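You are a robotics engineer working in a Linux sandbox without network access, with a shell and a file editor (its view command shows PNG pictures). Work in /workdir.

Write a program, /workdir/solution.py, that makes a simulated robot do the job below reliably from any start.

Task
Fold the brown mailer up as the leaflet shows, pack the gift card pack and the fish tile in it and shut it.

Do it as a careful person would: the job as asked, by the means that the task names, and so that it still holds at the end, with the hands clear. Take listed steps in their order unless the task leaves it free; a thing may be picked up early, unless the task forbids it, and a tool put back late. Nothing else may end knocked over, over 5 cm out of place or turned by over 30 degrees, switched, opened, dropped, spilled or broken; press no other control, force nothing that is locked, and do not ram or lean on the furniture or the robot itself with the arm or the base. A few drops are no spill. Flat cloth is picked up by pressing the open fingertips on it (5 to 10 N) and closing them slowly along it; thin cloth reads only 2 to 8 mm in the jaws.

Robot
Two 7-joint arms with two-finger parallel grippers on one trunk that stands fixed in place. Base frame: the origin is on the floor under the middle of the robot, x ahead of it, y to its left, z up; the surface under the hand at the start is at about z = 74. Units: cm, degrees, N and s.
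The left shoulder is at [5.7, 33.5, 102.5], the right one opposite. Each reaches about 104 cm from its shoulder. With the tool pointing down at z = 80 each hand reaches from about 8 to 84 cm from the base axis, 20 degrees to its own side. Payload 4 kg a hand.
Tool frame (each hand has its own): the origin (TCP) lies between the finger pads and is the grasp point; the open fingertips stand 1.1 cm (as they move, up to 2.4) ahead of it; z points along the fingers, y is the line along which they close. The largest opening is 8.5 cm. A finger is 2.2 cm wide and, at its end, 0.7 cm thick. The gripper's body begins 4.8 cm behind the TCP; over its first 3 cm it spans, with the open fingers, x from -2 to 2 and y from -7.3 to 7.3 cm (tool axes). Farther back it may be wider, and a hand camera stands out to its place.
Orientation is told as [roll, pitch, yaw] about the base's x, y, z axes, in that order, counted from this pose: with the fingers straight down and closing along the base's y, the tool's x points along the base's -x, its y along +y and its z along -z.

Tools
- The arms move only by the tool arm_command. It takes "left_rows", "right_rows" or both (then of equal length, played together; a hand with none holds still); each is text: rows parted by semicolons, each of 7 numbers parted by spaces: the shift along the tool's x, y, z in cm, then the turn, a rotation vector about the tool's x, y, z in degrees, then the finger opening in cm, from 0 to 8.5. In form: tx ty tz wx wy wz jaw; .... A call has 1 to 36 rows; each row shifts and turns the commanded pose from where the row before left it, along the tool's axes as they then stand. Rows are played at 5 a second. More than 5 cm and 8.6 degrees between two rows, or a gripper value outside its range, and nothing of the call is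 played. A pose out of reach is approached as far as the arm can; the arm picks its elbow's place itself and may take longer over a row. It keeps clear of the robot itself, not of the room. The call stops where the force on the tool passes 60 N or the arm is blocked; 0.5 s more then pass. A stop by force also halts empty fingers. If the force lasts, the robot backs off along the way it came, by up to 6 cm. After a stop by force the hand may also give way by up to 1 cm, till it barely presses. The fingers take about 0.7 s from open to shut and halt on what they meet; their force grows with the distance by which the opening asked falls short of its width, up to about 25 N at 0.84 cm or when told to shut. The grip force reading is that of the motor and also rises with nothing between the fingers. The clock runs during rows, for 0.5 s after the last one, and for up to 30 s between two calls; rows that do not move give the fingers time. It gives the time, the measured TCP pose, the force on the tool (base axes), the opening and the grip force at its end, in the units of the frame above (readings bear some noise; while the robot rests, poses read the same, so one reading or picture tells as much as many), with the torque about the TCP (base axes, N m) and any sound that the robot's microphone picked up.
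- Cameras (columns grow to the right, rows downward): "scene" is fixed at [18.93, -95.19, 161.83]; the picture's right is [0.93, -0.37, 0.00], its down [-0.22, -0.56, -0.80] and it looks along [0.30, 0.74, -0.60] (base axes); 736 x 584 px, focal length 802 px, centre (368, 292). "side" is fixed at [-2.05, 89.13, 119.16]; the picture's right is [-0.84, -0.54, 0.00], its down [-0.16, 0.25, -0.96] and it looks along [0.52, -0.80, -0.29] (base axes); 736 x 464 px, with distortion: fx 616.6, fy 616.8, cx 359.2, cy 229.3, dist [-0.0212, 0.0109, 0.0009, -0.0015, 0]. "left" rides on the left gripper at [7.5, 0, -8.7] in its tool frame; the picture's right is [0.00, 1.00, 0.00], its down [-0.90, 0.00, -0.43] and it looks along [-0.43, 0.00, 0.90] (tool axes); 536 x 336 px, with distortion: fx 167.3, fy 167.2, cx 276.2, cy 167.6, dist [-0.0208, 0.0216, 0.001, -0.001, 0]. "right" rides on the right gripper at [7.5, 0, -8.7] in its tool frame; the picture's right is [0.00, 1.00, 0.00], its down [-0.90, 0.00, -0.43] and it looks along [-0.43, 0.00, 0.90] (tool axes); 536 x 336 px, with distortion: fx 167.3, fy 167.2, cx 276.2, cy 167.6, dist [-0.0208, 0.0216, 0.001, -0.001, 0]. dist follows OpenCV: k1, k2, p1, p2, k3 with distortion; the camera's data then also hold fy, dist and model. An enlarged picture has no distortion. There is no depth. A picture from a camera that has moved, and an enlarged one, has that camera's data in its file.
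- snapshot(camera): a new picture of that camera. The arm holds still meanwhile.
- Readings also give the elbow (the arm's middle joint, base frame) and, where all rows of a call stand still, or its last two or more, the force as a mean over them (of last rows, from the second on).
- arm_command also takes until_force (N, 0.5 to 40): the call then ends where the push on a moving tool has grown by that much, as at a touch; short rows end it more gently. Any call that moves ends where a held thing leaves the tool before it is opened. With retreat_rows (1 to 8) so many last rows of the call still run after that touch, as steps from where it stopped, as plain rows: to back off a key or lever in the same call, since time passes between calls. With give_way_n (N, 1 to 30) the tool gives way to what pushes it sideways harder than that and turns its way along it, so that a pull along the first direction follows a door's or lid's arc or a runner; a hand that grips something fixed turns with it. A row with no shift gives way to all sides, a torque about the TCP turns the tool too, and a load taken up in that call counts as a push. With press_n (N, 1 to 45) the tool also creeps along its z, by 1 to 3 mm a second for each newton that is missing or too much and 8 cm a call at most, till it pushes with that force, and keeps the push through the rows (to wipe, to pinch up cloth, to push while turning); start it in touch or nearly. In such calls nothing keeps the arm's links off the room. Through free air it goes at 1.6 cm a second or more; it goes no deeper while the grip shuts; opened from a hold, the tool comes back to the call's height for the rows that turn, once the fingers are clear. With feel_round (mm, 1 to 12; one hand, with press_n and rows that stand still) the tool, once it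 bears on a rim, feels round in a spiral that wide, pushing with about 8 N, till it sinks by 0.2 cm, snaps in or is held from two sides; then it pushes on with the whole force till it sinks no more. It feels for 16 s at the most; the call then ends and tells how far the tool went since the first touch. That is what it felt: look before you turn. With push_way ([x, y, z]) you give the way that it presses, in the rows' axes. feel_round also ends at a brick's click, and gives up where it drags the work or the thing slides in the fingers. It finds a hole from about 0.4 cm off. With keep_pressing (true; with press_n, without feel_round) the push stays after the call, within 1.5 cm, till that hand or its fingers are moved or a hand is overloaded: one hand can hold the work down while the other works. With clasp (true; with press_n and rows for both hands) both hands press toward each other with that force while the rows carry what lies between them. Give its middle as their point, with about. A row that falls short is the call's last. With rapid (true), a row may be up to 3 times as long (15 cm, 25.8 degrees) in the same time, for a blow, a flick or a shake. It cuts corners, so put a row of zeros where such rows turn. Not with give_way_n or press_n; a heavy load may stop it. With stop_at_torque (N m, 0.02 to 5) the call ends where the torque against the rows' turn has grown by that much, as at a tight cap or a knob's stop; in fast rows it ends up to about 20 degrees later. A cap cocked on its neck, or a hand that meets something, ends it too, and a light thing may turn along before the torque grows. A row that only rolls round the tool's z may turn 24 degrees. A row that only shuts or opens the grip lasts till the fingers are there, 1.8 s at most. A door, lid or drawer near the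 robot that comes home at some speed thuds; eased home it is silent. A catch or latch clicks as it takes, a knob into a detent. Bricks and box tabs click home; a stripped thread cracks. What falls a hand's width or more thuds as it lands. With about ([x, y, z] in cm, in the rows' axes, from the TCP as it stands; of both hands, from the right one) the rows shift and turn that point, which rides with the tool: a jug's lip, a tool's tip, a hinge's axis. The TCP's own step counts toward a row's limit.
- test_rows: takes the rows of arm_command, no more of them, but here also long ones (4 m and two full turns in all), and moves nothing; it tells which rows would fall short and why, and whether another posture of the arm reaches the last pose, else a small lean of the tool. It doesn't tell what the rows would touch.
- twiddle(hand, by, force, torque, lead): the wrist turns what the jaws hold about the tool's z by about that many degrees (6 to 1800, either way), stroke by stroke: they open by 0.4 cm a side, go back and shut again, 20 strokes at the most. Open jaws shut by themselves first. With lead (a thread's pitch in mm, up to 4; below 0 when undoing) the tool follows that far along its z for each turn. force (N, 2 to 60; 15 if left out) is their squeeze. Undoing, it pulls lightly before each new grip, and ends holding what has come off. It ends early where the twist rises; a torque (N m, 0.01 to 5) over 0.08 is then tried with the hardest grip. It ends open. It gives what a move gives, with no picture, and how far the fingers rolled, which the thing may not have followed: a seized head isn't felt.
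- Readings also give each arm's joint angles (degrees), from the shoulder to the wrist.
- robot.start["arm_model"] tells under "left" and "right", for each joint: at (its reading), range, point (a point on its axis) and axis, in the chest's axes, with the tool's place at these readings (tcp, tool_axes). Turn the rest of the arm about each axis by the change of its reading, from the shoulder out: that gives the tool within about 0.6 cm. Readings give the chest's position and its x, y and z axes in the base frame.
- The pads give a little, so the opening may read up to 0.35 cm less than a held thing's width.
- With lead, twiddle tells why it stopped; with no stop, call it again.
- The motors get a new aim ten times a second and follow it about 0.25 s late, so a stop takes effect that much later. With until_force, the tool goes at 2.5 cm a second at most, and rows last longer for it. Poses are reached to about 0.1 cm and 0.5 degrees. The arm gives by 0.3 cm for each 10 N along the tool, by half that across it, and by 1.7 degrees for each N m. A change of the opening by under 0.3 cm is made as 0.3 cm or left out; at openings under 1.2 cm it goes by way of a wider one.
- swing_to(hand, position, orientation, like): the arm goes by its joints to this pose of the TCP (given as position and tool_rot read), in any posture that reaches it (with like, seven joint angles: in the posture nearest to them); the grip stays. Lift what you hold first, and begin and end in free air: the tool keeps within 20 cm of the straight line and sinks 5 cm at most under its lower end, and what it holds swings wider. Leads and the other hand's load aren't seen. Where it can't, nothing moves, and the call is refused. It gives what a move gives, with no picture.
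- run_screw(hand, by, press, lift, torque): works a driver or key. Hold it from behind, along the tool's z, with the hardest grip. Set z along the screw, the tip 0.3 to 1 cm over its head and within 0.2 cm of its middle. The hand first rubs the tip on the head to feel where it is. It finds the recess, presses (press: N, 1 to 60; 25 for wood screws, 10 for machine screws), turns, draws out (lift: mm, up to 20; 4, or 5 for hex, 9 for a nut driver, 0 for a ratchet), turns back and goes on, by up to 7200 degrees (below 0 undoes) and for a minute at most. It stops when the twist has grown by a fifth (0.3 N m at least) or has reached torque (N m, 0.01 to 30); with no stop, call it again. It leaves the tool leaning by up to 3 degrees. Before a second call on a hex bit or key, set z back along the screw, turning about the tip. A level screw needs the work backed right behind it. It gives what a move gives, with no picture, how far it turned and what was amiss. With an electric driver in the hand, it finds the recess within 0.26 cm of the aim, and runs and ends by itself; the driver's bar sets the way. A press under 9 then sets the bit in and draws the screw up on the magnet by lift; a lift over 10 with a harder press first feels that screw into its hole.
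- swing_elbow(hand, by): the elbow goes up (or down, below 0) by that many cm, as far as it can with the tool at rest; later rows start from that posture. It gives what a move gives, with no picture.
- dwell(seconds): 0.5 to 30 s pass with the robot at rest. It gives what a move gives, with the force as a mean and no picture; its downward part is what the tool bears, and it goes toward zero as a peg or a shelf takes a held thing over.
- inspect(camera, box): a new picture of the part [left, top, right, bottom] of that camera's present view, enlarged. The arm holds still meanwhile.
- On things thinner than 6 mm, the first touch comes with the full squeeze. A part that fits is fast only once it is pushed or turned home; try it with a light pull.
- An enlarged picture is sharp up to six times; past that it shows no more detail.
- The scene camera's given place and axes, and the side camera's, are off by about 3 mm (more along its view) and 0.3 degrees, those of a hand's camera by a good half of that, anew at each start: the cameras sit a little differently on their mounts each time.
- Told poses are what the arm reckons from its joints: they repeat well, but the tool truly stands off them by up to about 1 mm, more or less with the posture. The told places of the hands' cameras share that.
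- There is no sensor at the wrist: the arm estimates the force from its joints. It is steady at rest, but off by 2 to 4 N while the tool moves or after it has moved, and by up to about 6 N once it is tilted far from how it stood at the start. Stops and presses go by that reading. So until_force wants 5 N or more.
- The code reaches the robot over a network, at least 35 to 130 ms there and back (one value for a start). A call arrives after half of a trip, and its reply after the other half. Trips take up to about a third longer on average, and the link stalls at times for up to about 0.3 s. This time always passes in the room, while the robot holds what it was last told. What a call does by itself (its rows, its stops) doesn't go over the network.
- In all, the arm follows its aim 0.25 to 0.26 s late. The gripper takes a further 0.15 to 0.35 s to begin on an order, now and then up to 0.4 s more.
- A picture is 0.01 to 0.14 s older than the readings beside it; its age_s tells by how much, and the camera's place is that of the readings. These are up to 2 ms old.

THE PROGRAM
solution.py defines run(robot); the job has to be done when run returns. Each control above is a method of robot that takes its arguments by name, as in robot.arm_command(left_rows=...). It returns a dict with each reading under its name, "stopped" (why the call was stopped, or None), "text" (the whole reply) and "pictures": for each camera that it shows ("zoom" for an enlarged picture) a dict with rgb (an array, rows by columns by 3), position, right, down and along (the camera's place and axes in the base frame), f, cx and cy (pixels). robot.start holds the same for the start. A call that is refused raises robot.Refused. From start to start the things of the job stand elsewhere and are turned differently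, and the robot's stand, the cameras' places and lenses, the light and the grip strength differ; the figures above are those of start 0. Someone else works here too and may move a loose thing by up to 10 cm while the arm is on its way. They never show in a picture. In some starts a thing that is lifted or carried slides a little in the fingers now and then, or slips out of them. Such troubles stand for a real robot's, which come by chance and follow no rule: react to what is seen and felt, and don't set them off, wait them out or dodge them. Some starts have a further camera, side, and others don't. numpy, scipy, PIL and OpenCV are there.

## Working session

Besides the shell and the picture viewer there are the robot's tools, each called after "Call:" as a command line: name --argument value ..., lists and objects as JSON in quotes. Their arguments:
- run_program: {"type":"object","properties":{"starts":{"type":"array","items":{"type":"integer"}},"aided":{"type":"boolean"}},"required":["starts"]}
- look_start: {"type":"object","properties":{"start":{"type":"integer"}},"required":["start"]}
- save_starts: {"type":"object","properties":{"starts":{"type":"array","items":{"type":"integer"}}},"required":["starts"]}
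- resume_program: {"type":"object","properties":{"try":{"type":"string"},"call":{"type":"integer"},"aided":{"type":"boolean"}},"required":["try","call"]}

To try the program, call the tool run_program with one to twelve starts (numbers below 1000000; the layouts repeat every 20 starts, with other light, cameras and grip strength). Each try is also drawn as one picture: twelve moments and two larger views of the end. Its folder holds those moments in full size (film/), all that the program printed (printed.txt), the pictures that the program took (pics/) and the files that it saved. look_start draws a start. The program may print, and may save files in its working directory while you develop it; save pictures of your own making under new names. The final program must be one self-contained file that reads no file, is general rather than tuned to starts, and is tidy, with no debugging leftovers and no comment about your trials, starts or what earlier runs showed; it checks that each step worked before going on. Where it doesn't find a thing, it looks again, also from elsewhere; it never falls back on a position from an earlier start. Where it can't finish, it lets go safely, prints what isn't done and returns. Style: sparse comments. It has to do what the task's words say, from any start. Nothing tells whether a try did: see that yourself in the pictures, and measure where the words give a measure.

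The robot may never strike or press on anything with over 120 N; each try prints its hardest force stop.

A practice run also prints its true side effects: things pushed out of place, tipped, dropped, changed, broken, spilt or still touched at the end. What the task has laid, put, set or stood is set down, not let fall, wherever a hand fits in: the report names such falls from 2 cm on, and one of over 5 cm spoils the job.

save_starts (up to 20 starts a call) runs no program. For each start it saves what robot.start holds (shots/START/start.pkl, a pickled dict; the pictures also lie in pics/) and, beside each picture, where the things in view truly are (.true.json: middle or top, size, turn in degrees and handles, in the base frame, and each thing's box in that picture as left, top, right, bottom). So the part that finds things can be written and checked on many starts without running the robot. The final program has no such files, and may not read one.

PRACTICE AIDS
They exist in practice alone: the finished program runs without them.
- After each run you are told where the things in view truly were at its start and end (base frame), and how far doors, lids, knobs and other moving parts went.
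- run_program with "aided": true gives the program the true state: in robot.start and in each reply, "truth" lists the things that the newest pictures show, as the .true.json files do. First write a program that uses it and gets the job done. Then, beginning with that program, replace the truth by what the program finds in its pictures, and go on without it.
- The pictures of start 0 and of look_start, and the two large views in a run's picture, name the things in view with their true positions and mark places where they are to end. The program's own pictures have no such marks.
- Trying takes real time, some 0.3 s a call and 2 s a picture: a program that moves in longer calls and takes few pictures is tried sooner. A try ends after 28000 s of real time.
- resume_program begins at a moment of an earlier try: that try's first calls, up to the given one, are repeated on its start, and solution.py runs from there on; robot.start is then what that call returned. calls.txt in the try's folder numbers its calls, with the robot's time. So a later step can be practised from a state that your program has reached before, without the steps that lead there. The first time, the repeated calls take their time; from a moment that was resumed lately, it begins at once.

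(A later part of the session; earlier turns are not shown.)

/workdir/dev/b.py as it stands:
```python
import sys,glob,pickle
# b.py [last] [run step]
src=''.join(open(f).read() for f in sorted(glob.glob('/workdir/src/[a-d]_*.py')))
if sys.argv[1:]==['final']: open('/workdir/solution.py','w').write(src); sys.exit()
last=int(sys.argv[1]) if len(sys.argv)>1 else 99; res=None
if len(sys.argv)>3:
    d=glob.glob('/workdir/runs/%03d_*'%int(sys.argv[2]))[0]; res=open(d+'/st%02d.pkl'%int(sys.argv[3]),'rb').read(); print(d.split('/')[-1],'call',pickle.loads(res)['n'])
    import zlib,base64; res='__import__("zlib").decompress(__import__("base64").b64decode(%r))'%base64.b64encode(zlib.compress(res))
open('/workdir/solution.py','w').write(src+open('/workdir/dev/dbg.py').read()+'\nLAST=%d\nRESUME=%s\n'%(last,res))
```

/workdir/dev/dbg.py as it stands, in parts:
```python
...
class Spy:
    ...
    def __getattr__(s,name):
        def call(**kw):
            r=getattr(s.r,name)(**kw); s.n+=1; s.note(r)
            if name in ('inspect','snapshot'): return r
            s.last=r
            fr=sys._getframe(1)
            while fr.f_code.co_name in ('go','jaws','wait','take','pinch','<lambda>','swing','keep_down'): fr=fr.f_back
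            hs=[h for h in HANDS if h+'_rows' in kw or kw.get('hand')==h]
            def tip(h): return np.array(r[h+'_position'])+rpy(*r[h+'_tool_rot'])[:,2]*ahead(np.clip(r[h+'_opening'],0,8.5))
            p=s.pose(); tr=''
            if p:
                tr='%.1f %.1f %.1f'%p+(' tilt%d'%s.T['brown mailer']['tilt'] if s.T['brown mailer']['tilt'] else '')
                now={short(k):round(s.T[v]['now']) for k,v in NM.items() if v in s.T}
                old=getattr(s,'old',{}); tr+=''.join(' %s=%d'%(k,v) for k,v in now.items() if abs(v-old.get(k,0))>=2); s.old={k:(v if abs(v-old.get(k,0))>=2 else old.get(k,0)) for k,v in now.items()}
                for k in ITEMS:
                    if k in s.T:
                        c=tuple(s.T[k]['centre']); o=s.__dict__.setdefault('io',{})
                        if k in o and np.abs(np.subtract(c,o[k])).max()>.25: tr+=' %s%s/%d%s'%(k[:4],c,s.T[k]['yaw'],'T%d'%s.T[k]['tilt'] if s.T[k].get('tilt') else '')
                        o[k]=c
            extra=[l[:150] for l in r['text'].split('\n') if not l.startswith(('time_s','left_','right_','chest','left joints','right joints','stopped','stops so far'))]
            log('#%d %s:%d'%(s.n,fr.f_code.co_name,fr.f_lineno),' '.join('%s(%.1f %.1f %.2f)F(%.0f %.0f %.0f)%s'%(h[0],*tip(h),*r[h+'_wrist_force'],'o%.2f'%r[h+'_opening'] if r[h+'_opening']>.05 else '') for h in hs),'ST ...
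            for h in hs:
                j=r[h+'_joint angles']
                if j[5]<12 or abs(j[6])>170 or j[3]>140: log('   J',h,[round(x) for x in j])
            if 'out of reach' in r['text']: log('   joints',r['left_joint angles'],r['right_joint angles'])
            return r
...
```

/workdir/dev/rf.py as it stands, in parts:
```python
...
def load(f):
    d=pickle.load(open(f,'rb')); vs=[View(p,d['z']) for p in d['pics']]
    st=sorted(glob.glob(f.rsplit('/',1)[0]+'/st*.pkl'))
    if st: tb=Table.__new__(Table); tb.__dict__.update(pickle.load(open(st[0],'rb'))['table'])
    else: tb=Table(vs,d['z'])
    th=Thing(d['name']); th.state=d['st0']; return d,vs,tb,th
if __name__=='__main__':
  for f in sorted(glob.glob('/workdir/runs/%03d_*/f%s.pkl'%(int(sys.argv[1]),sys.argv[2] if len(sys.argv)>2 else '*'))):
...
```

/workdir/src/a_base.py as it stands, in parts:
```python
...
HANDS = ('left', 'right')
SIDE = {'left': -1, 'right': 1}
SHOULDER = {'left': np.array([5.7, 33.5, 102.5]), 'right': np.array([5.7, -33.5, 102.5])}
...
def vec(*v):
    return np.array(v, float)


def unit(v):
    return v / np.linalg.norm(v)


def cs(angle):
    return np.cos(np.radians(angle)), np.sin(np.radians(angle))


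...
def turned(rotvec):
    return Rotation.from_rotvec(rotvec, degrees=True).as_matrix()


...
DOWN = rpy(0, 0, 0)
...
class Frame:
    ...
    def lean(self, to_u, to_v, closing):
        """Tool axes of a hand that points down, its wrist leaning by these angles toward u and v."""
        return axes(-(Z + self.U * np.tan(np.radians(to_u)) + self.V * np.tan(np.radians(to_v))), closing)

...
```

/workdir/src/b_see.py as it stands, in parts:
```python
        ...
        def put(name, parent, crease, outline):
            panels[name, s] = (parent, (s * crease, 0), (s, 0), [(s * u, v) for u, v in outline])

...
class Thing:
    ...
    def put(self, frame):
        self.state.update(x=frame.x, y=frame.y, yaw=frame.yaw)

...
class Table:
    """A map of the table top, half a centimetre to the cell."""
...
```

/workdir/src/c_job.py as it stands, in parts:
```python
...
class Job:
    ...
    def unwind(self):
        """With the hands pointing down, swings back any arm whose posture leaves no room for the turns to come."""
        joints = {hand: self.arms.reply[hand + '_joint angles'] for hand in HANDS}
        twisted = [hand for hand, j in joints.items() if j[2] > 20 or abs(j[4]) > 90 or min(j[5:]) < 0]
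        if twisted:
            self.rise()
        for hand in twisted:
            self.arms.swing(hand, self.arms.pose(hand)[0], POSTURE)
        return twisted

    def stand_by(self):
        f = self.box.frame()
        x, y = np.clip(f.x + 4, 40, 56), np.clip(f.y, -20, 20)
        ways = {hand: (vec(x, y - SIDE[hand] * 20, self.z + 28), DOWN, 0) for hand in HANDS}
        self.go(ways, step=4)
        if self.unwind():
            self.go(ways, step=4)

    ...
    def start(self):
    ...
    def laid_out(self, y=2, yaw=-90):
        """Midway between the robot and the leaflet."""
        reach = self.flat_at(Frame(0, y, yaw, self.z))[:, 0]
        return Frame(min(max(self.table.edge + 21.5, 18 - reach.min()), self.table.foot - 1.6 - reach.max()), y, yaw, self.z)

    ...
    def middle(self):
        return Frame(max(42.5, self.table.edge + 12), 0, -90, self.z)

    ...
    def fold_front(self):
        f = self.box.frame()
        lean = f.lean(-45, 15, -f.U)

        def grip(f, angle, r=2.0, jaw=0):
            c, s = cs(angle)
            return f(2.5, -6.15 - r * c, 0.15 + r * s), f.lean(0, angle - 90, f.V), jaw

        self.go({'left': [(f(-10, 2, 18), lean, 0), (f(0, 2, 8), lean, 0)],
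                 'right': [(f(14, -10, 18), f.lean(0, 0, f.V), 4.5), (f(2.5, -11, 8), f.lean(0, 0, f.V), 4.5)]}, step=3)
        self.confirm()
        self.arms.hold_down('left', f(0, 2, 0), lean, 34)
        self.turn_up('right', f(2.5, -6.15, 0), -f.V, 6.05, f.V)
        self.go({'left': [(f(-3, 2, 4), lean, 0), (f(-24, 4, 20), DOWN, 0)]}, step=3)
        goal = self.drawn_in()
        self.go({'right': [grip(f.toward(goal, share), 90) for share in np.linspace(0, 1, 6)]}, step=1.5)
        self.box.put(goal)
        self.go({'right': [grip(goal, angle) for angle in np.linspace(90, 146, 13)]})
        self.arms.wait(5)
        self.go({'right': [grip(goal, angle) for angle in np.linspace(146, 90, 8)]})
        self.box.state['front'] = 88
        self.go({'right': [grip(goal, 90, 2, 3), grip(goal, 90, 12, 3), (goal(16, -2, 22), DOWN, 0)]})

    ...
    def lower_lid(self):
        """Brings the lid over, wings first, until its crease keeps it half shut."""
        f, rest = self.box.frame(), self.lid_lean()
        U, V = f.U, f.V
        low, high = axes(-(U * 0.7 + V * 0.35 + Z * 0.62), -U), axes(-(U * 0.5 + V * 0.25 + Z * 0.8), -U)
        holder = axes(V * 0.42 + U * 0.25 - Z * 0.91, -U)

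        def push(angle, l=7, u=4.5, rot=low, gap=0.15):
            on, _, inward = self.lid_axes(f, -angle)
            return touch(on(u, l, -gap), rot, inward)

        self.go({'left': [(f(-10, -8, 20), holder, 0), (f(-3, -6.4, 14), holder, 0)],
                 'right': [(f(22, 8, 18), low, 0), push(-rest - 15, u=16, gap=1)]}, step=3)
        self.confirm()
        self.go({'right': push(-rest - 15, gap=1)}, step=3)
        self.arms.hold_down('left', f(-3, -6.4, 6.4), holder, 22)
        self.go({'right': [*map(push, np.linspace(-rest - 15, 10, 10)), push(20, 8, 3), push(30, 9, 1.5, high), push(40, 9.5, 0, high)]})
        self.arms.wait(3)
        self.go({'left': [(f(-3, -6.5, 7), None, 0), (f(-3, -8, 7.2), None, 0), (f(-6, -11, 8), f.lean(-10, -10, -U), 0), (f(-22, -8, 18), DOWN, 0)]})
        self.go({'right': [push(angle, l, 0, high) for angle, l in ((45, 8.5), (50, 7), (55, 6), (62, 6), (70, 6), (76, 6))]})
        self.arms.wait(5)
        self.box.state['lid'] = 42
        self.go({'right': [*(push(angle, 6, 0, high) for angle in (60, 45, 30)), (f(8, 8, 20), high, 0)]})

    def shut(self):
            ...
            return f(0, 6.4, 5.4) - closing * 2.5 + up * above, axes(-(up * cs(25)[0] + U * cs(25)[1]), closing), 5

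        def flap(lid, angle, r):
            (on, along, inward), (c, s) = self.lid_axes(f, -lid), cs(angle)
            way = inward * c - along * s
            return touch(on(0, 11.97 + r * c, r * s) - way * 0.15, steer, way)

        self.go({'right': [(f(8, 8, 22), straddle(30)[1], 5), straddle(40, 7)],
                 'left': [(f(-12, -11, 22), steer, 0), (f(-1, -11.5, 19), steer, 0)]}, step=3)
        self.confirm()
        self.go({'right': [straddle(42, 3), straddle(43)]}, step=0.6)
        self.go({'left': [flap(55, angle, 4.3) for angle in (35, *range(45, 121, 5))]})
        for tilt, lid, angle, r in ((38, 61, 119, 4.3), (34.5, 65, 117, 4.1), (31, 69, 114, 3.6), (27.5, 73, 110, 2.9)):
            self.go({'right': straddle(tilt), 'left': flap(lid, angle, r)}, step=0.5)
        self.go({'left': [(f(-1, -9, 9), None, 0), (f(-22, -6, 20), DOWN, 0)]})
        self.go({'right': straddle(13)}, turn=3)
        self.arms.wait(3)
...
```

View /workdir/runs/066_start101/film.png

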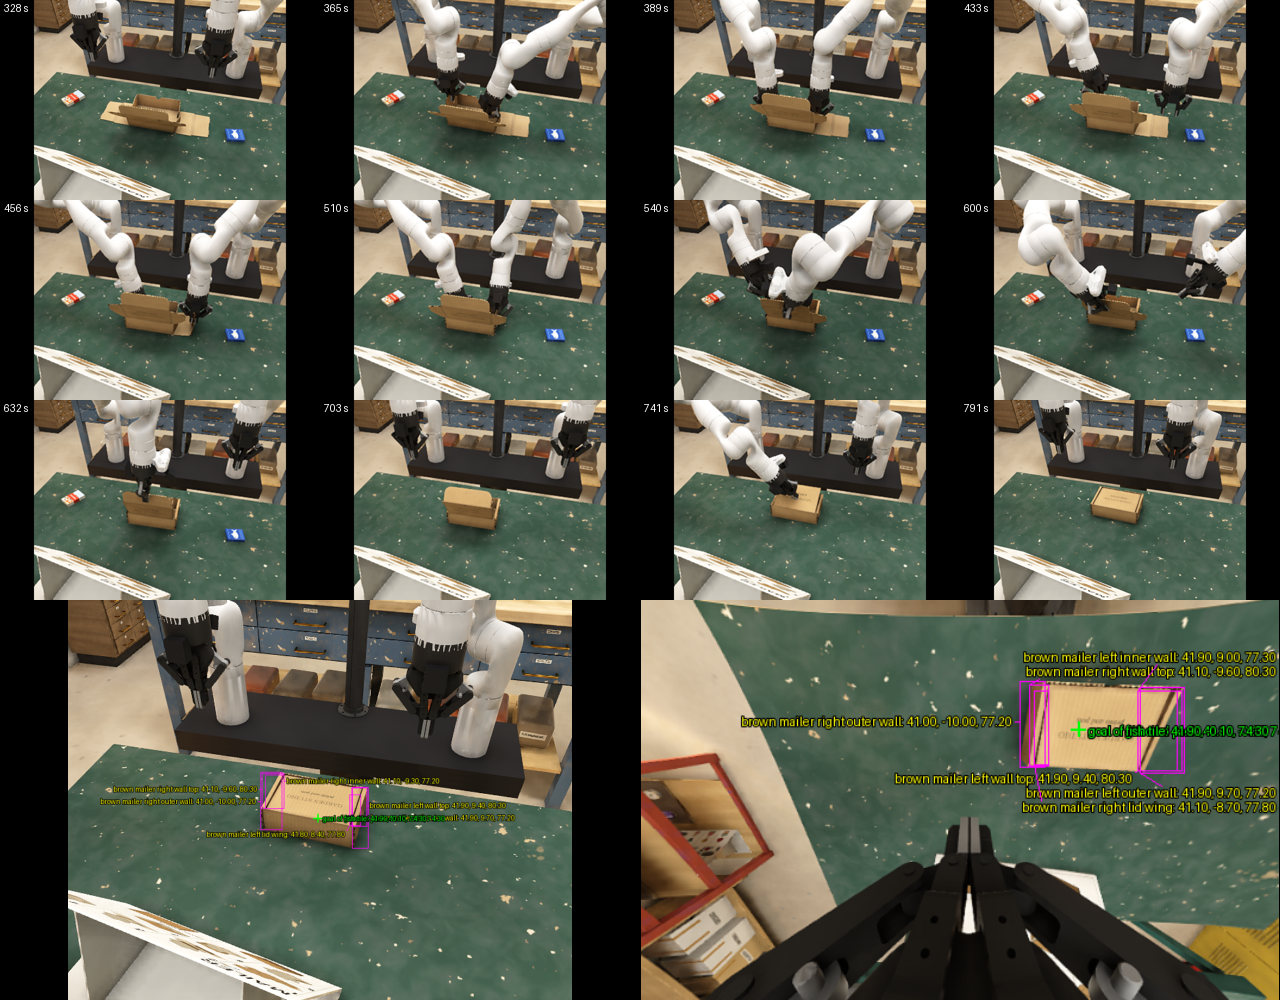

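```bash
cd /workdir; cat > dev/mock.py <<'E'
import sys,pickle,glob
src=''.join(open(f).read() for f in sorted(glob.glob('/workdir/src/[a-c]_*.py')))
exec(compile(src,'sol','exec'))
def metrics(hand,p,R):
    w=p-31.0*R[:,2]-SHOULDER[hand]; d=np.linalg.norm(w); el=np.degrees(np.arcsin(w[2]/d)); az=np.arctan2(w[1],w[0])
    A=np.degrees(np.arccos(np.clip((42.08**2+d*d-31.43**2)/(2*42.08*d),-1,1))); j2=90-el-A
    h=vec(np.cos(az),np.sin(az),0); e=42.08*(h*cs(j2)[1]+Z*cs(j2)[0]); fa=unit(w-e)
    n=np.cross(Z,h); j6=np.degrees(np.arccos(np.clip(fa@R[:,2],-1,1)))*np.sign(np.cross(fa,R[:,2])@n)
    return d,j2,j6
class Mock:
    def __init__(s):
        st=pickle.load(open('/workdir/shots/101/start.pkl','rb')); s.start=st; s.P={h:[vec(46,-SIDE[h]*20,104),DOWN,0] for h in HANDS}; s.start=dict(st,**s.reply()); s.seen={}
    def reply(s):
        r={'text':'heard: click','stopped':None}
        for h,(p,R,j) in s.P.items():
            r[h+'_position']=list(p); r[h+'_tool_rot']=list(Rotation.from_matrix(R@np.diag([-1.,1,-1])).as_euler('xyz',degrees=True)); r[h+'_opening']=max(j,.3) if j<4.4 or j>4.6 else 5.45; r[h+'_wrist_force']=[0,0,0]; r[h+'_joint angles']=[-15,20,-50,80,17,85,143]
        return r
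    def dwell(s,**k): return s.reply()
    def arm_command(s,**k):
        fr=sys._getframe(1)
        while fr.f_code.co_name in ('go','jaws','pinch','hold_down'): fr=fr.f_back
        for h in HANDS:
            for row in k.get(h+'_rows','').split(';'):
                if not row: continue
                v=np.array(row.split(),float); p,R,j=s.P[h]; s.P[h]=[p+R@v[:3],R@turned(v[3:6]),v[6]]
                s.seen.setdefault((fr.f_code.co_name,fr.f_lineno,h),[]).append(metrics(h,*s.P[h][:2]))
        return s.reply()
    def report(s,tag):
        for k,v in s.seen.items():
            v=np.array(v); lo,hi=v.min(0),v.max(0)
            bad=[t for t,c in (('near%.0f'%lo[0],lo[0]<29),('far%.0f'%hi[0],hi[0]>70),('j2=%.0f'%lo[1],lo[1]<6),('j6=%.0f'%lo[2],lo[2]<5),('j6=%.0f'%hi[2],hi[2]>110)) if c]
            if bad: print(tag,*k,*bad)
        s.seen={}
def job(edge=26,foot=72.5):
    m=Mock(); J=Job(m); J.confirm=lambda:None; J.arms.bear=lambda *a:None
    J.table=Table.__new__(Table); J.table.__dict__.update(pickle.load(open('/workdir/runs/063_start101/st01.pkl','rb'))['table']); J.table.edge=edge; J.table.foot=foot
    return m,J
if __name__=='__main__':
    m,J=job(*map(float,sys.argv[1:3])); dx=float(sys.argv[3]) if len(sys.argv)>3 else 0
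    def do(tag,fn,*a): J.stand_by(); fn(*a); J.stand_by(); m.report(tag)
    J.box.put(J.laid_out()); do('front',J.fold_front); do('back',J.fold_back); do('bring',J.bring_to,J.middle())
    f=J.middle(); J.box.put(Frame(f.x+dx,f.y,f.yaw,74)); J.box.state.update(lid=-23,back=80)
    for s in (-1,1): do('ears%d'%s,J.fold_ears,s)
    for s in (1,-1): do('side%d'%s,J.fold_side,s)
    for s in (1,-1): do('wing%d'%s,J.fold_wing,s)
    do('tuck',J.fold_tuck); do('lower',J.lower_lid); do('shut',J.shut)
E
python3 dev/mock.py 26 72.5; echo; python3 dev/mock.py 21 69 | grep -E "^(front|back|bring)"
```

```text
front stand_by 626 right j2=5
front fold_front 886 right j2=3
back stand_by 626 right j2=5
back fold_back 905 left j6=-9
back fold_back 908 left j6=-20
back turn_up 860 right far71
back turn_up 861 right far71
back fold_back 910 left j6=-18
back fold_back 911 left j6=-17
back fold_back 930 right far72 j6=118
back fold_back 931 left j6=-15
back fold_back 931 right j2=3
bring by_front_wall 942 right near27 j2=2
bring by_front_wall 944 right near27 j6=-16
bring by_front_wall 945 right near27 j6=-16
bring by_front_wall 946 right near27 j6=-16
ears-1 fold_ears 966 left near26 j6=-34
ears-1 fold_ears 968 left j6=-35
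ears1 fold_ears 966 right near26 j6=-34
ears1 fold_ears 968 right j6=-35
side1 press_ridge 1034 right j6=-30
side1 press_ridge 1035 right j6=-30
side1 press_ridge 1037 right j6=-31
side1 press_ridge 1046 right j6=-31
side1 press_ridge 1047 right j6=-31
side1 fold_side 990 right j6=-30
side-1 press_ridge 1034 left j6=-30
side-1 press_ridge 1035 left j6=-30
side-1 press_ridge 1037 left j6=-31
side-1 press_ridge 1046 left j6=-31
side-1 press_ridge 1047 left j6=-31
side-1 fold_side 990 left j6=-30
wing1 fold_wing 1082 right j6=-28
wing1 fold_wing 1084 right j6=-29
wing-1 fold_wing 1082 left j6=-28
wing-1 fold_wing 1084 left j6=-29
tuck fold_tuck 1103 right j6=-55
tuck fold_tuck 1106 right j6=-55
tuck fold_tuck 1108 right j2=6
lower lower_lid 1121 left j2=-2
lower lower_lid 1125 left near29 j6=-15
lower lower_lid 1128 left near28 j6=-14
shut shut 1150 left j2=-8
shut shut 1156 left j6=2
shut shut 1157 left j6=4

front stand_by 626 right j2=-1
front fold_front 886 right j2=-3
back stand_by 626 right j2=-1
back fold_back 905 left j6=-12
back fold_back 908 left j6=-25
back fold_back 910 left j6=-23
back fold_back 911 left j6=-21
back fold_back 931 left j6=-18
back fold_back 931 right j2=-4
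bring by_front_wall 942 right near23 j2=-4
bring by_front_wall 944 right near23 j6=-18
bring by_front_wall 945 right near23 j6=-18
bring by_front_wall 946 right near23 j6=-18
```

```bash
cd /workdir; python3 - <<'E'
p='src/c_job.py'; s=open(p).read()
s=s.replace("if j[2] > 20 or abs(j[4]) > 90 or min(j[5:]) < 0]","if j[2] > 20 or abs(j[4]) > 90 or min(j[1], *j[5:]) < 0]")
s=s.replace("[(f(-10, -8, 20), holder, 0), (f(-3, -6.4, 14), holder, 0)]","[(f(-10, -5, 20), DOWN, 0), (f(-3, -6.4, 13), holder, 0)]")
s=s.replace("'left': [(f(-12, -11, 22), steer, 0), (f(-1, -11.5, 19), steer, 0)]}","'left': [(f(-13, -7, 20), DOWN, 0), (f(-1, -11.5, 17), steer, 0)]}")
s=s.replace("[(f(-3, -6.5, 7), None, 0), (f(-3, -8, 7.2), None, 0), (f(-6, -11, 8), f.lean(-10, -10, -U), 0), (f(-22, -8, 18), DOWN, 0)]","[(f(-3, -6.5, 7), None, 0), (f(-3, -8, 7.2), None, 0), (f(-6, -11, 8), f.lean(-10, -10, -U), 0),\n                          (f(-18, -10, 10), DOWN, 0), (f(-22, -4, 18), DOWN, 0)]")
open(p,'w').write(s)
E
python3 dev/b.py
```

```text
(no output)
```

Call:
run_program --starts '[102,107,115]' --aided true

```text
start 102: the program ran to its end; ended at 262 s after 146 calls; force stops 0; side effects: none; picture: runs/067_start102/film.png
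truly, at the start (base frame, cm): brown mailer middle [37.7, 1.1, 74.1], turned -72.0 degrees; gift card pack middle [70.9, -24.1, 74.8], turned 105.0 degrees; brown mailer inside top [38.0, 1.2, 74.3], turned -72.0 degrees; fish tile middle [42.5, 22.7, 74.8], turned -53.0 degrees; brown mailer left lid wing middle [51.8, 17.2, 74.1], turned to 0.0 degrees (shut 90.0, open 0.0); brown mailer right wall top middle [42.7, -14.4, 74.1], turned to 0.0 degrees (shut 90.0, open 0.0); brown mailer right inner wall middle [43.7, -17.6, 74.1], turned to 0.0 degrees (shut 90.0, open 0.0); brown mailer right outer wall middle [41.6, -11.2, 74.1], turned to 0.0 degrees (shut 90.0, open 0.0); brown mailer left back ear middle [42.5, 15.5, 74.1], turned to 0.0 degrees (shut 90.0, open 0.0); brown mailer right back ear middle [50.0, -7.8, 74.1], turned to 0.0 degrees (shut 90.0, open 0.0); brown mailer right front ear middle [32.8, -13.3, 74.1], turned to -0.0 degrees (shut 90.0, open 0.0); brown mailer lid middle [55.0, 6.7, 74.1], turned to -0.0 degrees (shut 90.0, open 0.0); brown mailer left wall top middle [32.7, 16.6, 74.1], turned to 0.0 degrees (shut 90.0, open 0.0); brown mailer left inner wall middle [31.6, 19.8, 74.1], turned to 0.0 degrees (shut 90.0, open 0.0); brown mailer left outer wall middle [33.7, 13.4, 74.1], turned to 0.0 degrees (shut 90.0, open 0.0); brown mailer back wall middle [46.4, 3.9, 74.1], turned to -0.0 degrees (shut 90.0, open 0.0)
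truly, at the end (base frame, cm): brown mailer middle [33.0, -6.1, 74.1], turned -101.0 degrees; gift card pack middle [70.9, -24.1, 74.8], turned 105.0 degrees; brown mailer inside top [33.4, -6.2, 74.3], turned -101.0 degrees; fish tile middle [44.5, 32.5, 74.8], turned -60.0 degrees; brown mailer right lid wing middle [41.3, -18.8, 85.3], turned to 0.4 degrees (shut 90.0, open 0.0); brown mailer tuck flap middle [46.8, -8.7, 92.9], turned to 23.1 degrees (shut 90.0, open 0.0); brown mailer left lid wing middle [45.3, 2.8, 85.3], turned to 0.4 degrees (shut 90.0, open 0.0); brown mailer lid middle [43.2, -8.0, 85.2], turned to -23.5 degrees (shut 90.0, open 0.0); brown mailer right back ear middle [37.9, -19.4, 76.9], turned to -12.3 degrees (shut 90.0, open 0.0); brown mailer left back ear middle [42.3, 4.6, 76.9], turned to -12.3 degrees (shut 90.0, open 0.0); brown mailer left front ear middle [28.6, 7.1, 77.0], turned to -6.1 degrees (shut 90.0, open 0.0); brown mailer left inner wall middle [36.6, 13.2, 74.2], turned to -0.0 degrees (shut 90.0, open 0.0); brown mailer left wall top middle [36.0, 9.9, 74.2], turned to -0.0 degrees (shut 90.0, open 0.0); brown mailer left outer wall middle [35.4, 6.6, 74.2], turned to 0.0 degrees (shut 90.0, open 0.0); brown mailer right inner wall middle [29.5, -25.4, 74.2], turned to -0.0 degrees (shut 90.0, open 0.0); brown mailer right wall top middle [30.1, -22.1, 74.2], turned to -0.0 degrees (shut 90.0, open 0.0)
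truly, parts that move: brown mailer left lid wing turns from 90 (shut) to 0 (open) degrees: 0 at the start, 0 to 0.5 on the way, 0.4 at the end; brown mailer right wall top turns from 90 (shut) to 0 (open) degrees: 0 at the start, 0 to 0 on the way, -0 at the end; brown mailer right inner wall turns from 90 (shut) to 0 (open) degrees: 0 at the start, 0 to 0 on the way, -0 at the end; brown mailer right outer wall turns from 90 (shut) to 0 (open) degrees: 0 at the start, 0 to 0.1 on the way, 0 at the end; brown mailer left back ear turns from 90 (shut) to 0 (open) degrees: 0 at the start, -27.9 to 0.3 on the way, -12.3 at the end; brown mailer right back ear turns from 90 (shut) to 0 (open) degrees: 0 at the start, -27.9 to 0.1 on the way, -12.3 at the end; brown mailer right front ear turns from 90 (shut) to 0 (open) degrees: -0 at the start, -18.8 to 0.1 on the way, -6.1 at the end; brown mailer lid turns from 90 (shut) to 0 (open) degrees: -0 at the start, -48.2 to 7.5 on the way, -23.5 at the end
moving the mailer: a pose is out of reach
moving the mailer: a pose is out of reach
moving the mailer: a pose is out of reach
moving the mailer: a pose is out of reach

start 107: the program ran to its end; ended at 377 s after 198 calls; force stops 0; side effects: none; picture: runs/067_start107/film.png
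truly, at the start (base frame, cm): brown mailer middle [52.4, -10.1, 74.1], turned 101.0 degrees; gift card pack middle [40.8, -36.0, 74.8], turned 124.0 degrees; brown mailer inside top [52.0, -10.2, 74.3], turned 101.0 degrees; fish tile middle [54.2, 22.6, 74.8], turned -63.0 degrees; brown mailer left inner wall middle [56.1, -29.4, 74.1], turned to 0.0 degrees (shut 90.0, open 0.0); brown mailer left wall top middle [55.4, -26.1, 74.1], turned to 0.0 degrees (shut 90.0, open 0.0); brown mailer left back ear middle [45.8, -23.8, 74.1], turned to 0.0 degrees (shut 90.0, open 0.0); brown mailer left outer wall middle [54.8, -22.8, 74.1], turned to 0.0 degrees (shut 90.0, open 0.0); brown mailer right inner wall middle [48.7, 9.2, 74.1], turned to 0.0 degrees (shut 90.0, open 0.0); brown mailer right wall top middle [49.3, 5.9, 74.1], turned to 0.0 degrees (shut 90.0, open 0.0); brown mailer left lid wing middle [36.4, -24.3, 74.1], turned to 0.0 degrees (shut 90.0, open 0.0); brown mailer right outer wall middle [50.0, 2.6, 74.1], turned to 0.0 degrees (shut 90.0, open 0.0); brown mailer left front ear middle [63.6, -20.4, 74.1], turned to -0.0 degrees (shut 90.0, open 0.0); brown mailer right back ear middle [41.2, 0.2, 74.1], turned to 0.0 degrees (shut 90.0, open 0.0); brown mailer right front ear middle [59.0, 3.6, 74.1], turned to -0.0 degrees (shut 90.0, open 0.0); brown mailer right lid wing middle [32.3, -2.8, 74.1], turned to 0.0 degrees (shut 90.0, open 0.0)
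truly, at the end (base frame, cm): brown mailer middle [33.6, -6.2, 74.1], turned -101.0 degrees; gift card pack middle [43.8, -41.8, 74.8], turned -120.0 degrees; brown mailer inside top [34.0, -6.3, 74.3], turned -101.0 degrees; fish tile middle [58.7, 24.4, 74.8], turned -61.0 degrees; brown mailer right lid wing middle [41.7, -18.9, 85.3], turned to 0.3 degrees (shut 90.0, open 0.0); brown mailer tuck flap middle [47.3, -8.8, 92.9], turned to 22.0 degrees (shut 90.0, open 0.0); brown mailer left lid wing middle [45.7, 2.7, 85.3], turned to 0.4 degrees (shut 90.0, open 0.0); brown mailer lid middle [43.6, -8.1, 85.2], turned to -25.6 degrees (shut 90.0, open 0.0); brown mailer right back ear middle [38.7, -19.4, 76.9], turned to -19.7 degrees (shut 90.0, open 0.0); brown mailer left back ear middle [43.2, 4.3, 76.9], turned to -19.7 degrees (shut 90.0, open 0.0); brown mailer left front ear middle [29.2, 7.1, 77.0], turned to -7.1 degrees (shut 90.0, open 0.0); brown mailer left inner wall middle [37.2, 13.1, 74.2], turned to 0.0 degrees (shut 90.0, open 0.0); brown mailer left wall top middle [36.6, 9.8, 74.2], turned to -0.1 degrees (shut 90.0, open 0.0); brown mailer left outer wall middle [36.0, 6.5, 74.2], turned to 0.0 degrees (shut 90.0, open 0.0); brown mailer right inner wall middle [30.0, -25.5, 74.2], turned to 0.0 degrees (shut 90.0, open 0.0); brown mailer right wall top middle [30.6, -22.2, 74.2], turned to -0.0 degrees (shut 90.0, open 0.0)
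truly, parts that move: brown mailer left inner wall turns from 90 (shut) to 0 (open) degrees: 0 at the start, 0 to 0.1 on the way, 0 at the end; brown mailer left wall top turns from 90 (shut) to 0 (open) degrees: 0 at the start, -0.1 to 0 on the way, -0.1 at the end; brown mailer left back ear turns from 90 (shut) to 0 (open) degrees: 0 at the start, -44.1 to 0.4 on the way, -19.7 at the end; brown mailer left outer wall turns from 90 (shut) to 0 (open) degrees: 0 at the start, 0 to 0.5 on the way, 0 at the end; brown mailer right inner wall turns from 90 (shut) to 0 (open) degrees: 0 at the start, 0 to 0.1 on the way, 0 at the end; brown mailer right wall top turns from 90 (shut) to 0 (open) degrees: 0 at the start, 0 to 0 on the way, -0 at the end; brown mailer left lid wing turns from 90 (shut) to 0 (open) degrees: 0 at the start, 0 to 0.4 on the way, 0.4 at the end; brown mailer right outer wall turns from 90 (shut) to 0 (open) degrees: 0 at the start, 0 to 0.3 on the way, 0 at the end
moving the mailer: a pose is out of reach
moving the mailer: a pose is out of reach
moving the mailer: a pose is out of reach
moving the mailer: a pose is out of reach

start 115: the program ran to its end; ended at 287 s after 151 calls; force stops 0; side effects: none; picture: runs/067_start115/film.png
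truly, at the start (base frame, cm): brown mailer middle [32.7, 4.7, 74.1], turned -118.0 degrees; gift card pack middle [61.1, -25.3, 74.8], turned -162.0 degrees; brown mailer inside top [33.1, 4.5, 74.3], turned -118.0 degrees; fish tile middle [53.5, 29.4, 74.8], turned -87.0 degrees; brown mailer left inner wall middle [42.0, 22.0, 74.1], turned to 0.0 degrees (shut 90.0, open 0.0); brown mailer right lid wing middle [43.8, -13.6, 74.1], turned to 0.0 degrees (shut 90.0, open 0.0); brown mailer left wall top middle [40.4, 19.1, 74.1], turned to 0.0 degrees (shut 90.0, open 0.0); brown mailer left outer wall middle [38.8, 16.1, 74.1], turned to 0.0 degrees (shut 90.0, open 0.0); brown mailer left back ear middle [46.5, 11.2, 74.1], turned to 0.0 degrees (shut 90.0, open 0.0); brown mailer left front ear middle [30.5, 19.8, 74.1], turned to -0.0 degrees (shut 90.0, open 0.0); brown mailer tuck flap middle [56.5, -8.0, 74.1], turned to -0.0 degrees (shut 90.0, open 0.0); brown mailer right back ear middle [35.0, -10.4, 74.1], turned to 0.0 degrees (shut 90.0, open 0.0); brown mailer lid middle [48.8, -3.9, 74.1], turned to -0.0 degrees (shut 90.0, open 0.0); brown mailer left lid wing middle [54.1, 5.7, 74.1], turned to 0.0 degrees (shut 90.0, open 0.0); brown mailer right inner wall middle [23.5, -12.6, 74.1], turned to 0.0 degrees (shut 90.0, open 0.0); brown mailer front wall middle [24.6, 9.0, 74.1], turned to 0.0 degrees (shut 90.0, open 0.0)
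truly, at the end (base frame, cm): brown mailer middle [32.5, -6.1, 74.1], turned -100.0 degrees; gift card pack middle [61.1, -25.3, 74.8], turned -162.0 degrees; brown mailer inside top [32.9, -6.2, 74.3], turned -100.0 degrees; fish tile middle [55.2, 31.9, 74.8], turned -60.0 degrees; brown mailer right lid wing middle [40.9, -18.8, 85.3], turned to 0.3 degrees (shut 90.0, open 0.0); brown mailer tuck flap middle [46.4, -8.6, 92.9], turned to 22.8 degrees (shut 90.0, open 0.0); brown mailer left lid wing middle [44.7, 2.8, 85.3], turned to 0.4 degrees (shut 90.0, open 0.0); brown mailer lid middle [42.8, -7.9, 85.2], turned to -24.0 degrees (shut 90.0, open 0.0); brown mailer right back ear middle [37.5, -19.4, 76.9], turned to -12.8 degrees (shut 90.0, open 0.0); brown mailer left back ear middle [41.8, 4.6, 76.9], turned to -12.8 degrees (shut 90.0, open 0.0); brown mailer left inner wall middle [36.0, 13.2, 74.2], turned to -0.0 degrees (shut 90.0, open 0.0); brown mailer left front ear middle [28.0, 7.1, 77.0], turned to -6.6 degrees (shut 90.0, open 0.0); brown mailer left wall top middle [35.4, 9.9, 74.2], turned to -0.0 degrees (shut 90.0, open 0.0); brown mailer left outer wall middle [34.8, 6.6, 74.2], turned to 0.0 degrees (shut 90.0, open 0.0); brown mailer right inner wall middle [29.1, -25.4, 74.2], turned to -0.0 degrees (shut 90.0, open 0.0); brown mailer right wall top middle [29.7, -22.2, 74.2], turned to -0.0 degrees (shut 90.0, open 0.0)
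truly, parts that move: brown mailer left inner wall turns from 90 (shut) to 0 (open) degrees: 0 at the start, 0 to 0 on the way, -0 at the end; brown mailer right lid wing turns from 90 (shut) to 0 (open) degrees: 0 at the start, 0 to 0.3 on the way, 0.3 at the end; brown mailer left wall top turns from 90 (shut) to 0 (open) degrees: 0 at the start, 0 to 0 on the way, -0 at the end; brown mailer left outer wall turns from 90 (shut) to 0 (open) degrees: 0 at the start, 0 to 0.4 on the way, 0 at the end; brown mailer left back ear turns from 90 (shut) to 0 (open) degrees: 0 at the start, -28.8 to 0.2 on the way, -12.8 at the end; brown mailer left front ear turns from 90 (shut) to 0 (open) degrees: -0 at the start, -19.5 to 0.2 on the way, -6.6 at the end; brown mailer tuck flap turns from 90 (shut) to 0 (open) degrees: -0 at the start, -0 to 89.9 on the way, 22.8 at the end; brown mailer right back ear turns from 90 (shut) to 0 (open) degrees: 0 at the start, -28.8 to 0.3 on the way, -12.8 at the end
moving the mailer: a pose is out of reach
moving the mailer: a pose is out of reach
moving the mailer: a pose is out of reach
moving the mailer: a pose is out of reach
```

```bash
cd /workdir; for s in 102 107 115; do echo == $s; sed -n '1,/^STEP 3/p' runs/067_start$s/log.txt | grep -E "^(TABLE|FIT|CONF|PRINT|   J)|STOP|shove:8(3|4)" | grep -v feel_table | cut -c1-140 | uniq -w12 | head -40; done
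```

```text
== 102
   J left [-13, 22, -18, 66, 6, 93, 176]
   J right [-22, 24, -34, 66, 13, 94, 171]
FIT@8 mailer ok m 0.01 (37.6 1.0 -72.1) err -0.08 -0.09 -0.1 
FIT@8 gift c ok m 1.00 0.02 (70.9 -24.4 -73.8) err -0.03 -0.30 1.2 
FIT@8 fish t ok m 1.00 0.00 (42.4 22.7 128.8) err -0.07 0.01 1.8 
TABLE z 73.95 edge 21.0 foot 71.0
FIT@14 mailer ok m 0.01 (37.6 1.0 -72.1) err -0.13 -0.09 -0.1 
FIT@16 fish t ok m 0.00 (42.5 22.6 126.9) err 0.05 -0.06 -0.1 
FIT@25 fish t ok m 0.00 (44.5 32.3 -60.0) err 0.05 -0.18 0.0 
#27 shove:841 l(40.2 19.8 79.98)F(-0 -1 2) r(34.8 -17.9 79.93)F(1 -0 -1)   | 37.7 1.1 -72.0
CONF@29 m 0.03 err -0.13 -0.09 -0.1
#30 shove:843 l(40.4 19.8 73.93)F(0 -1 6) r(34.8 -17.8 73.95)F(1 -0 5)   | 37.7 1.1 -72.0
#31 shove:844 l(47.4 18.1 73.97)F(-2 1 4) r(32.3 -14.3 73.95)F(3 -5 5)   | 39.3 2.2 -90.0
#32 shove:846 l(47.9 18.6 93.96)F(0 0 -0) r(31.6 -14.6 93.90)F(1 -0 -1)   | 39.3 2.3 -90.3
FIT@35 mailer ok m 0.01 (39.2 2.2 -90.4) err -0.10 -0.13 -0.1 
CONF@38 m 0.02 err -0.10 -0.13 -0.1
FIT@59 mailer ok m 0.02 (33.0 -6.3 -100.2) err 0.00 -0.17 -0.3 front=83/84
   J left [64, 38, 27, 120, 50, -20, 126]
CONF@62 m 0.04 err 0.00 -0.17 -0.3
   J left [67, 48, 32, 121, 40, -31, 132]
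   J left [93, 43, 36, 128, 33, -9, 89]
FIT@94 mailer ok m 0.03 (33.0 -6.3 -100.5) err 0.00 -0.17 0.5 back=76/81 lid=-16/-24 tuck=20/23
== 107
   J right [74, 18, 81, 81, -18, 96, -176]
   J left [-14, 22, -20, 67, 7, 93, 176]
FIT@10 mailer ok m 0.34 0.02 (52.8 -10.2 100.8) err 0.43 -0.12 -0.2 
FIT@10 gift c BAD m 1.00 1.00 (82.5 -74.7 190.8) err 41.74 -38.68 66.8 
FIT@13 gift c BAD m 1.00 1.00 (83.2 -74.7 236.4) err 42.37 -38.71 -67.6 
   J left [-14, 22, -20, 66, 7, 93, 175]
FIT@16 gift c ok m 1.00 0.01 (40.9 -36.4 121.7) err 0.10 -0.39 -2.3 
FIT@16 fish t ok m 1.00 0.00 (54.5 22.5 116.6) err 0.25 -0.07 -0.4 
   J right [-38, 29, -47, 78, 21, 82, 171]
TABLE z 73.98 edge 21.0 foot 70.5
FIT@22 mailer ok m 0.02 (52.5 -10.3 101.0) err 0.14 -0.17 0.4 
FIT@24 gift c ok m 0.00 (40.3 -36.0 123.8) err -0.45 -0.04 -0.2 
FIT@33 gift c ok m 0.00 (43.8 -42.1 -119.9) err 0.03 -0.27 0.1 
FIT@36 fish t ok m 0.00 (54.6 22.6 117.5) err 0.37 0.05 0.5 
FIT@45 fish t ok m 0.00 (59.0 24.5 -60.0) err 0.35 0.10 1.0 
#47 shove:841 l(57.5 8.0 79.90)F(-1 2 0) r(47.5 -28.4 79.78)F(-0 3 1)   | 52.4 -10.1 100.6
CONF@49 m 0.03 err 0.14 -0.17 0.4
#50 shove:843 l(57.5 8.0 74.00)F(-3 2 4) r(47.5 -28.5 73.97)F(-1 2 9)   | 52.4 -10.1 100.6
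#51 shove:844 l(36.9 9.4 73.98)F(1 2 5) r(50.2 -24.9 73.98)F(-2 -3 8)   | 44.0 -8.2 133.8
#52 shove:844 l(24.2 -2.6 73.98)F(0 6 8) r(61.0 -2.5 73.98)F(-0 -2 6)   | 42.3 -2.9 -157.2
#53 shove:844 l(24.4 -5.0 74.00)F(-2 5 8) r(60.7 1.2 73.99)F(2 -2 7)   | 42.3 -2.3 -147.3
#54 shove:846 l(23.8 -5.0 93.96)F(-2 2 -0) r(61.3 1.2 93.83)F(-0 2 0)   | 42.3 -2.3 -147.3
FIT@57 mailer ok m 0.01 (42.7 -2.4 212.4) err 0.38 -0.11 -0.3 
#58 shove:841 l(53.0 14.1 79.85)F(-0 1 0) r(32.5 -18.6 79.79)F(-0 2 0)   | 42.3 -2.3 -147.3
CONF@60 m 0.03 err 0.38 -0.11 -0.3
#61 shove:843 l(52.9 14.0 73.99)F(-2 1 5) r(32.6 -18.6 73.97)F(0 2 12)   | 42.3 -2.3 -147.3
#62 shove:844 l(32.6 18.4 73.96)F(2 4 7) r(45.4 -15.1 73.98)F(-5 -4 10)   | 39.9 1.9 -95.0
#63 shove:844 l(31.9 18.3 73.96)F(2 4 6) r(46.8 -14.3 73.97)F(-5 -4 10)   | 40.2 2.4 -91.2
#64 shove:846 l(31.2 18.7 93.95)F(-0 1 -0) r(47.4 -14.5 93.79)F(-2 2 2)   | 40.2 2.4 -90.6
FIT@67 mailer ok m 0.03 (40.7 2.2 269.4) err 0.47 -0.18 -0.0 
#68 shove:841 l(32.5 19.2 79.90)F(-1 2 -1) r(48.9 -14.6 79.73)F(0 3 1)   | 40.2 2.4 -90.6
CONF@70 m 0.03 err 0.47 -0.18 -0.0
#71 shove:843 l(32.6 19.1 73.98)F(-2 0 7) r(48.9 -14.7 73.96)F(-1 1 8)   | 40.2 2.4 -90.6
#72 shove:844 l(31.9 18.2 73.96)F(2 4 7) r(47.1 -13.8 74.00)F(3 3 6)   | 40.0 2.3 -90.9
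#73 shove:846 l(31.2 18.7 93.94)F(-1 0 -0) r(47.4 -14.5 93.78)F(0 2 -0)   | 40.0 2.3 -90.9
FIT@76 mailer ok m 0.02 (40.4 2.2 269.3) err 0.42 -0.13 0.2 
CONF@79 m 0.08 err 0.42 -0.13 0.2
FIT@99 mailer ok m 0.04 (33.5 -6.3 -100.4) err 0.27 -0.18 -0.1 front=82/84
   J left [61, 37, 24, 120, 47, -20, 130]
CONF@102 m 0.09 err 0.27 -0.18 -0.1
== 115
   J right [74, 18, 81, 81, -18, 96, -176]
FIT@10 mailer ok m 0.02 (32.7 4.5 -117.9) err -0.00 -0.25 0.1 
FIT@10 gift c BAD m 1.00 0.44 (83.7 -65.8 -86.4) err 22.60 -40.46 75.6 
FIT@13 gift c ok m 1.00 0.07 (79.2 -64.5 0.5) err 18.05 -39.21 -17.5 
FIT@13 fish t ok m 1.00 0.00 (53.6 29.2 95.6) err 0.13 -0.19 2.6 
TABLE z 74.01 edge 20.5 foot 72.0
FIT@19 mailer ok m 0.02 (32.8 4.5 -118.0) err 0.12 -0.23 0.1 
FIT@21 fish t ok m 0.00 (53.3 29.4 93.2) err -0.15 -0.01 0.2 
FIT@30 fish t ok m 0.00 (55.0 31.9 -60.0) err -0.20 -0.02 0.0 
#32 shove:841 l(33.4 23.7 80.02)F(-1 -1 1) r(32.2 -14.7 79.97)F(-2 0 -1)   | 32.7 4.7 -118.1
CONF@34 m 0.07 err 0.12 -0.23 0.1
#35 shove:843 l(33.5 23.6 73.97)F(0 1 3) r(32.2 -14.7 74.01)F(0 -1 7)   | 32.7 4.7 -118.1
#36 shove:844 l(33.3 18.4 73.95)F(2 4 5) r(48.4 -14.1 74.00)F(-2 -2 3)   | 40.3 1.8 -90.0
#37 shove:846 l(32.8 18.6 93.97)F(-1 -0 0) r(49.0 -14.5 94.03)F(-2 1 2)   | 40.4 1.7 -89.7
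FIT@40 mailer ok m 0.03 (40.4 1.6 -89.4) err 0.03 -0.08 0.3 
CONF@43 m 0.06 err 0.03 -0.08 0.3
FIT@64 mailer ok m 0.05 (32.5 -6.2 -100.0) err 0.00 -0.13 -0.1 front=83/84
   J left [64, 37, 27, 121, 47, -21, 128]
CONF@67 m 0.05 err 0.00 -0.13 -0.1
   J left [67, 48, 31, 122, 38, -32, 134]
   J left [94, 42, 36, 128, 31, -9, 90]
FIT@99 mailer ok m 0.06 (32.5 -6.4 -100.0) err 0.00 -0.31 0.0 back=78/81 lid=-20/-24 tuck=22/23
```

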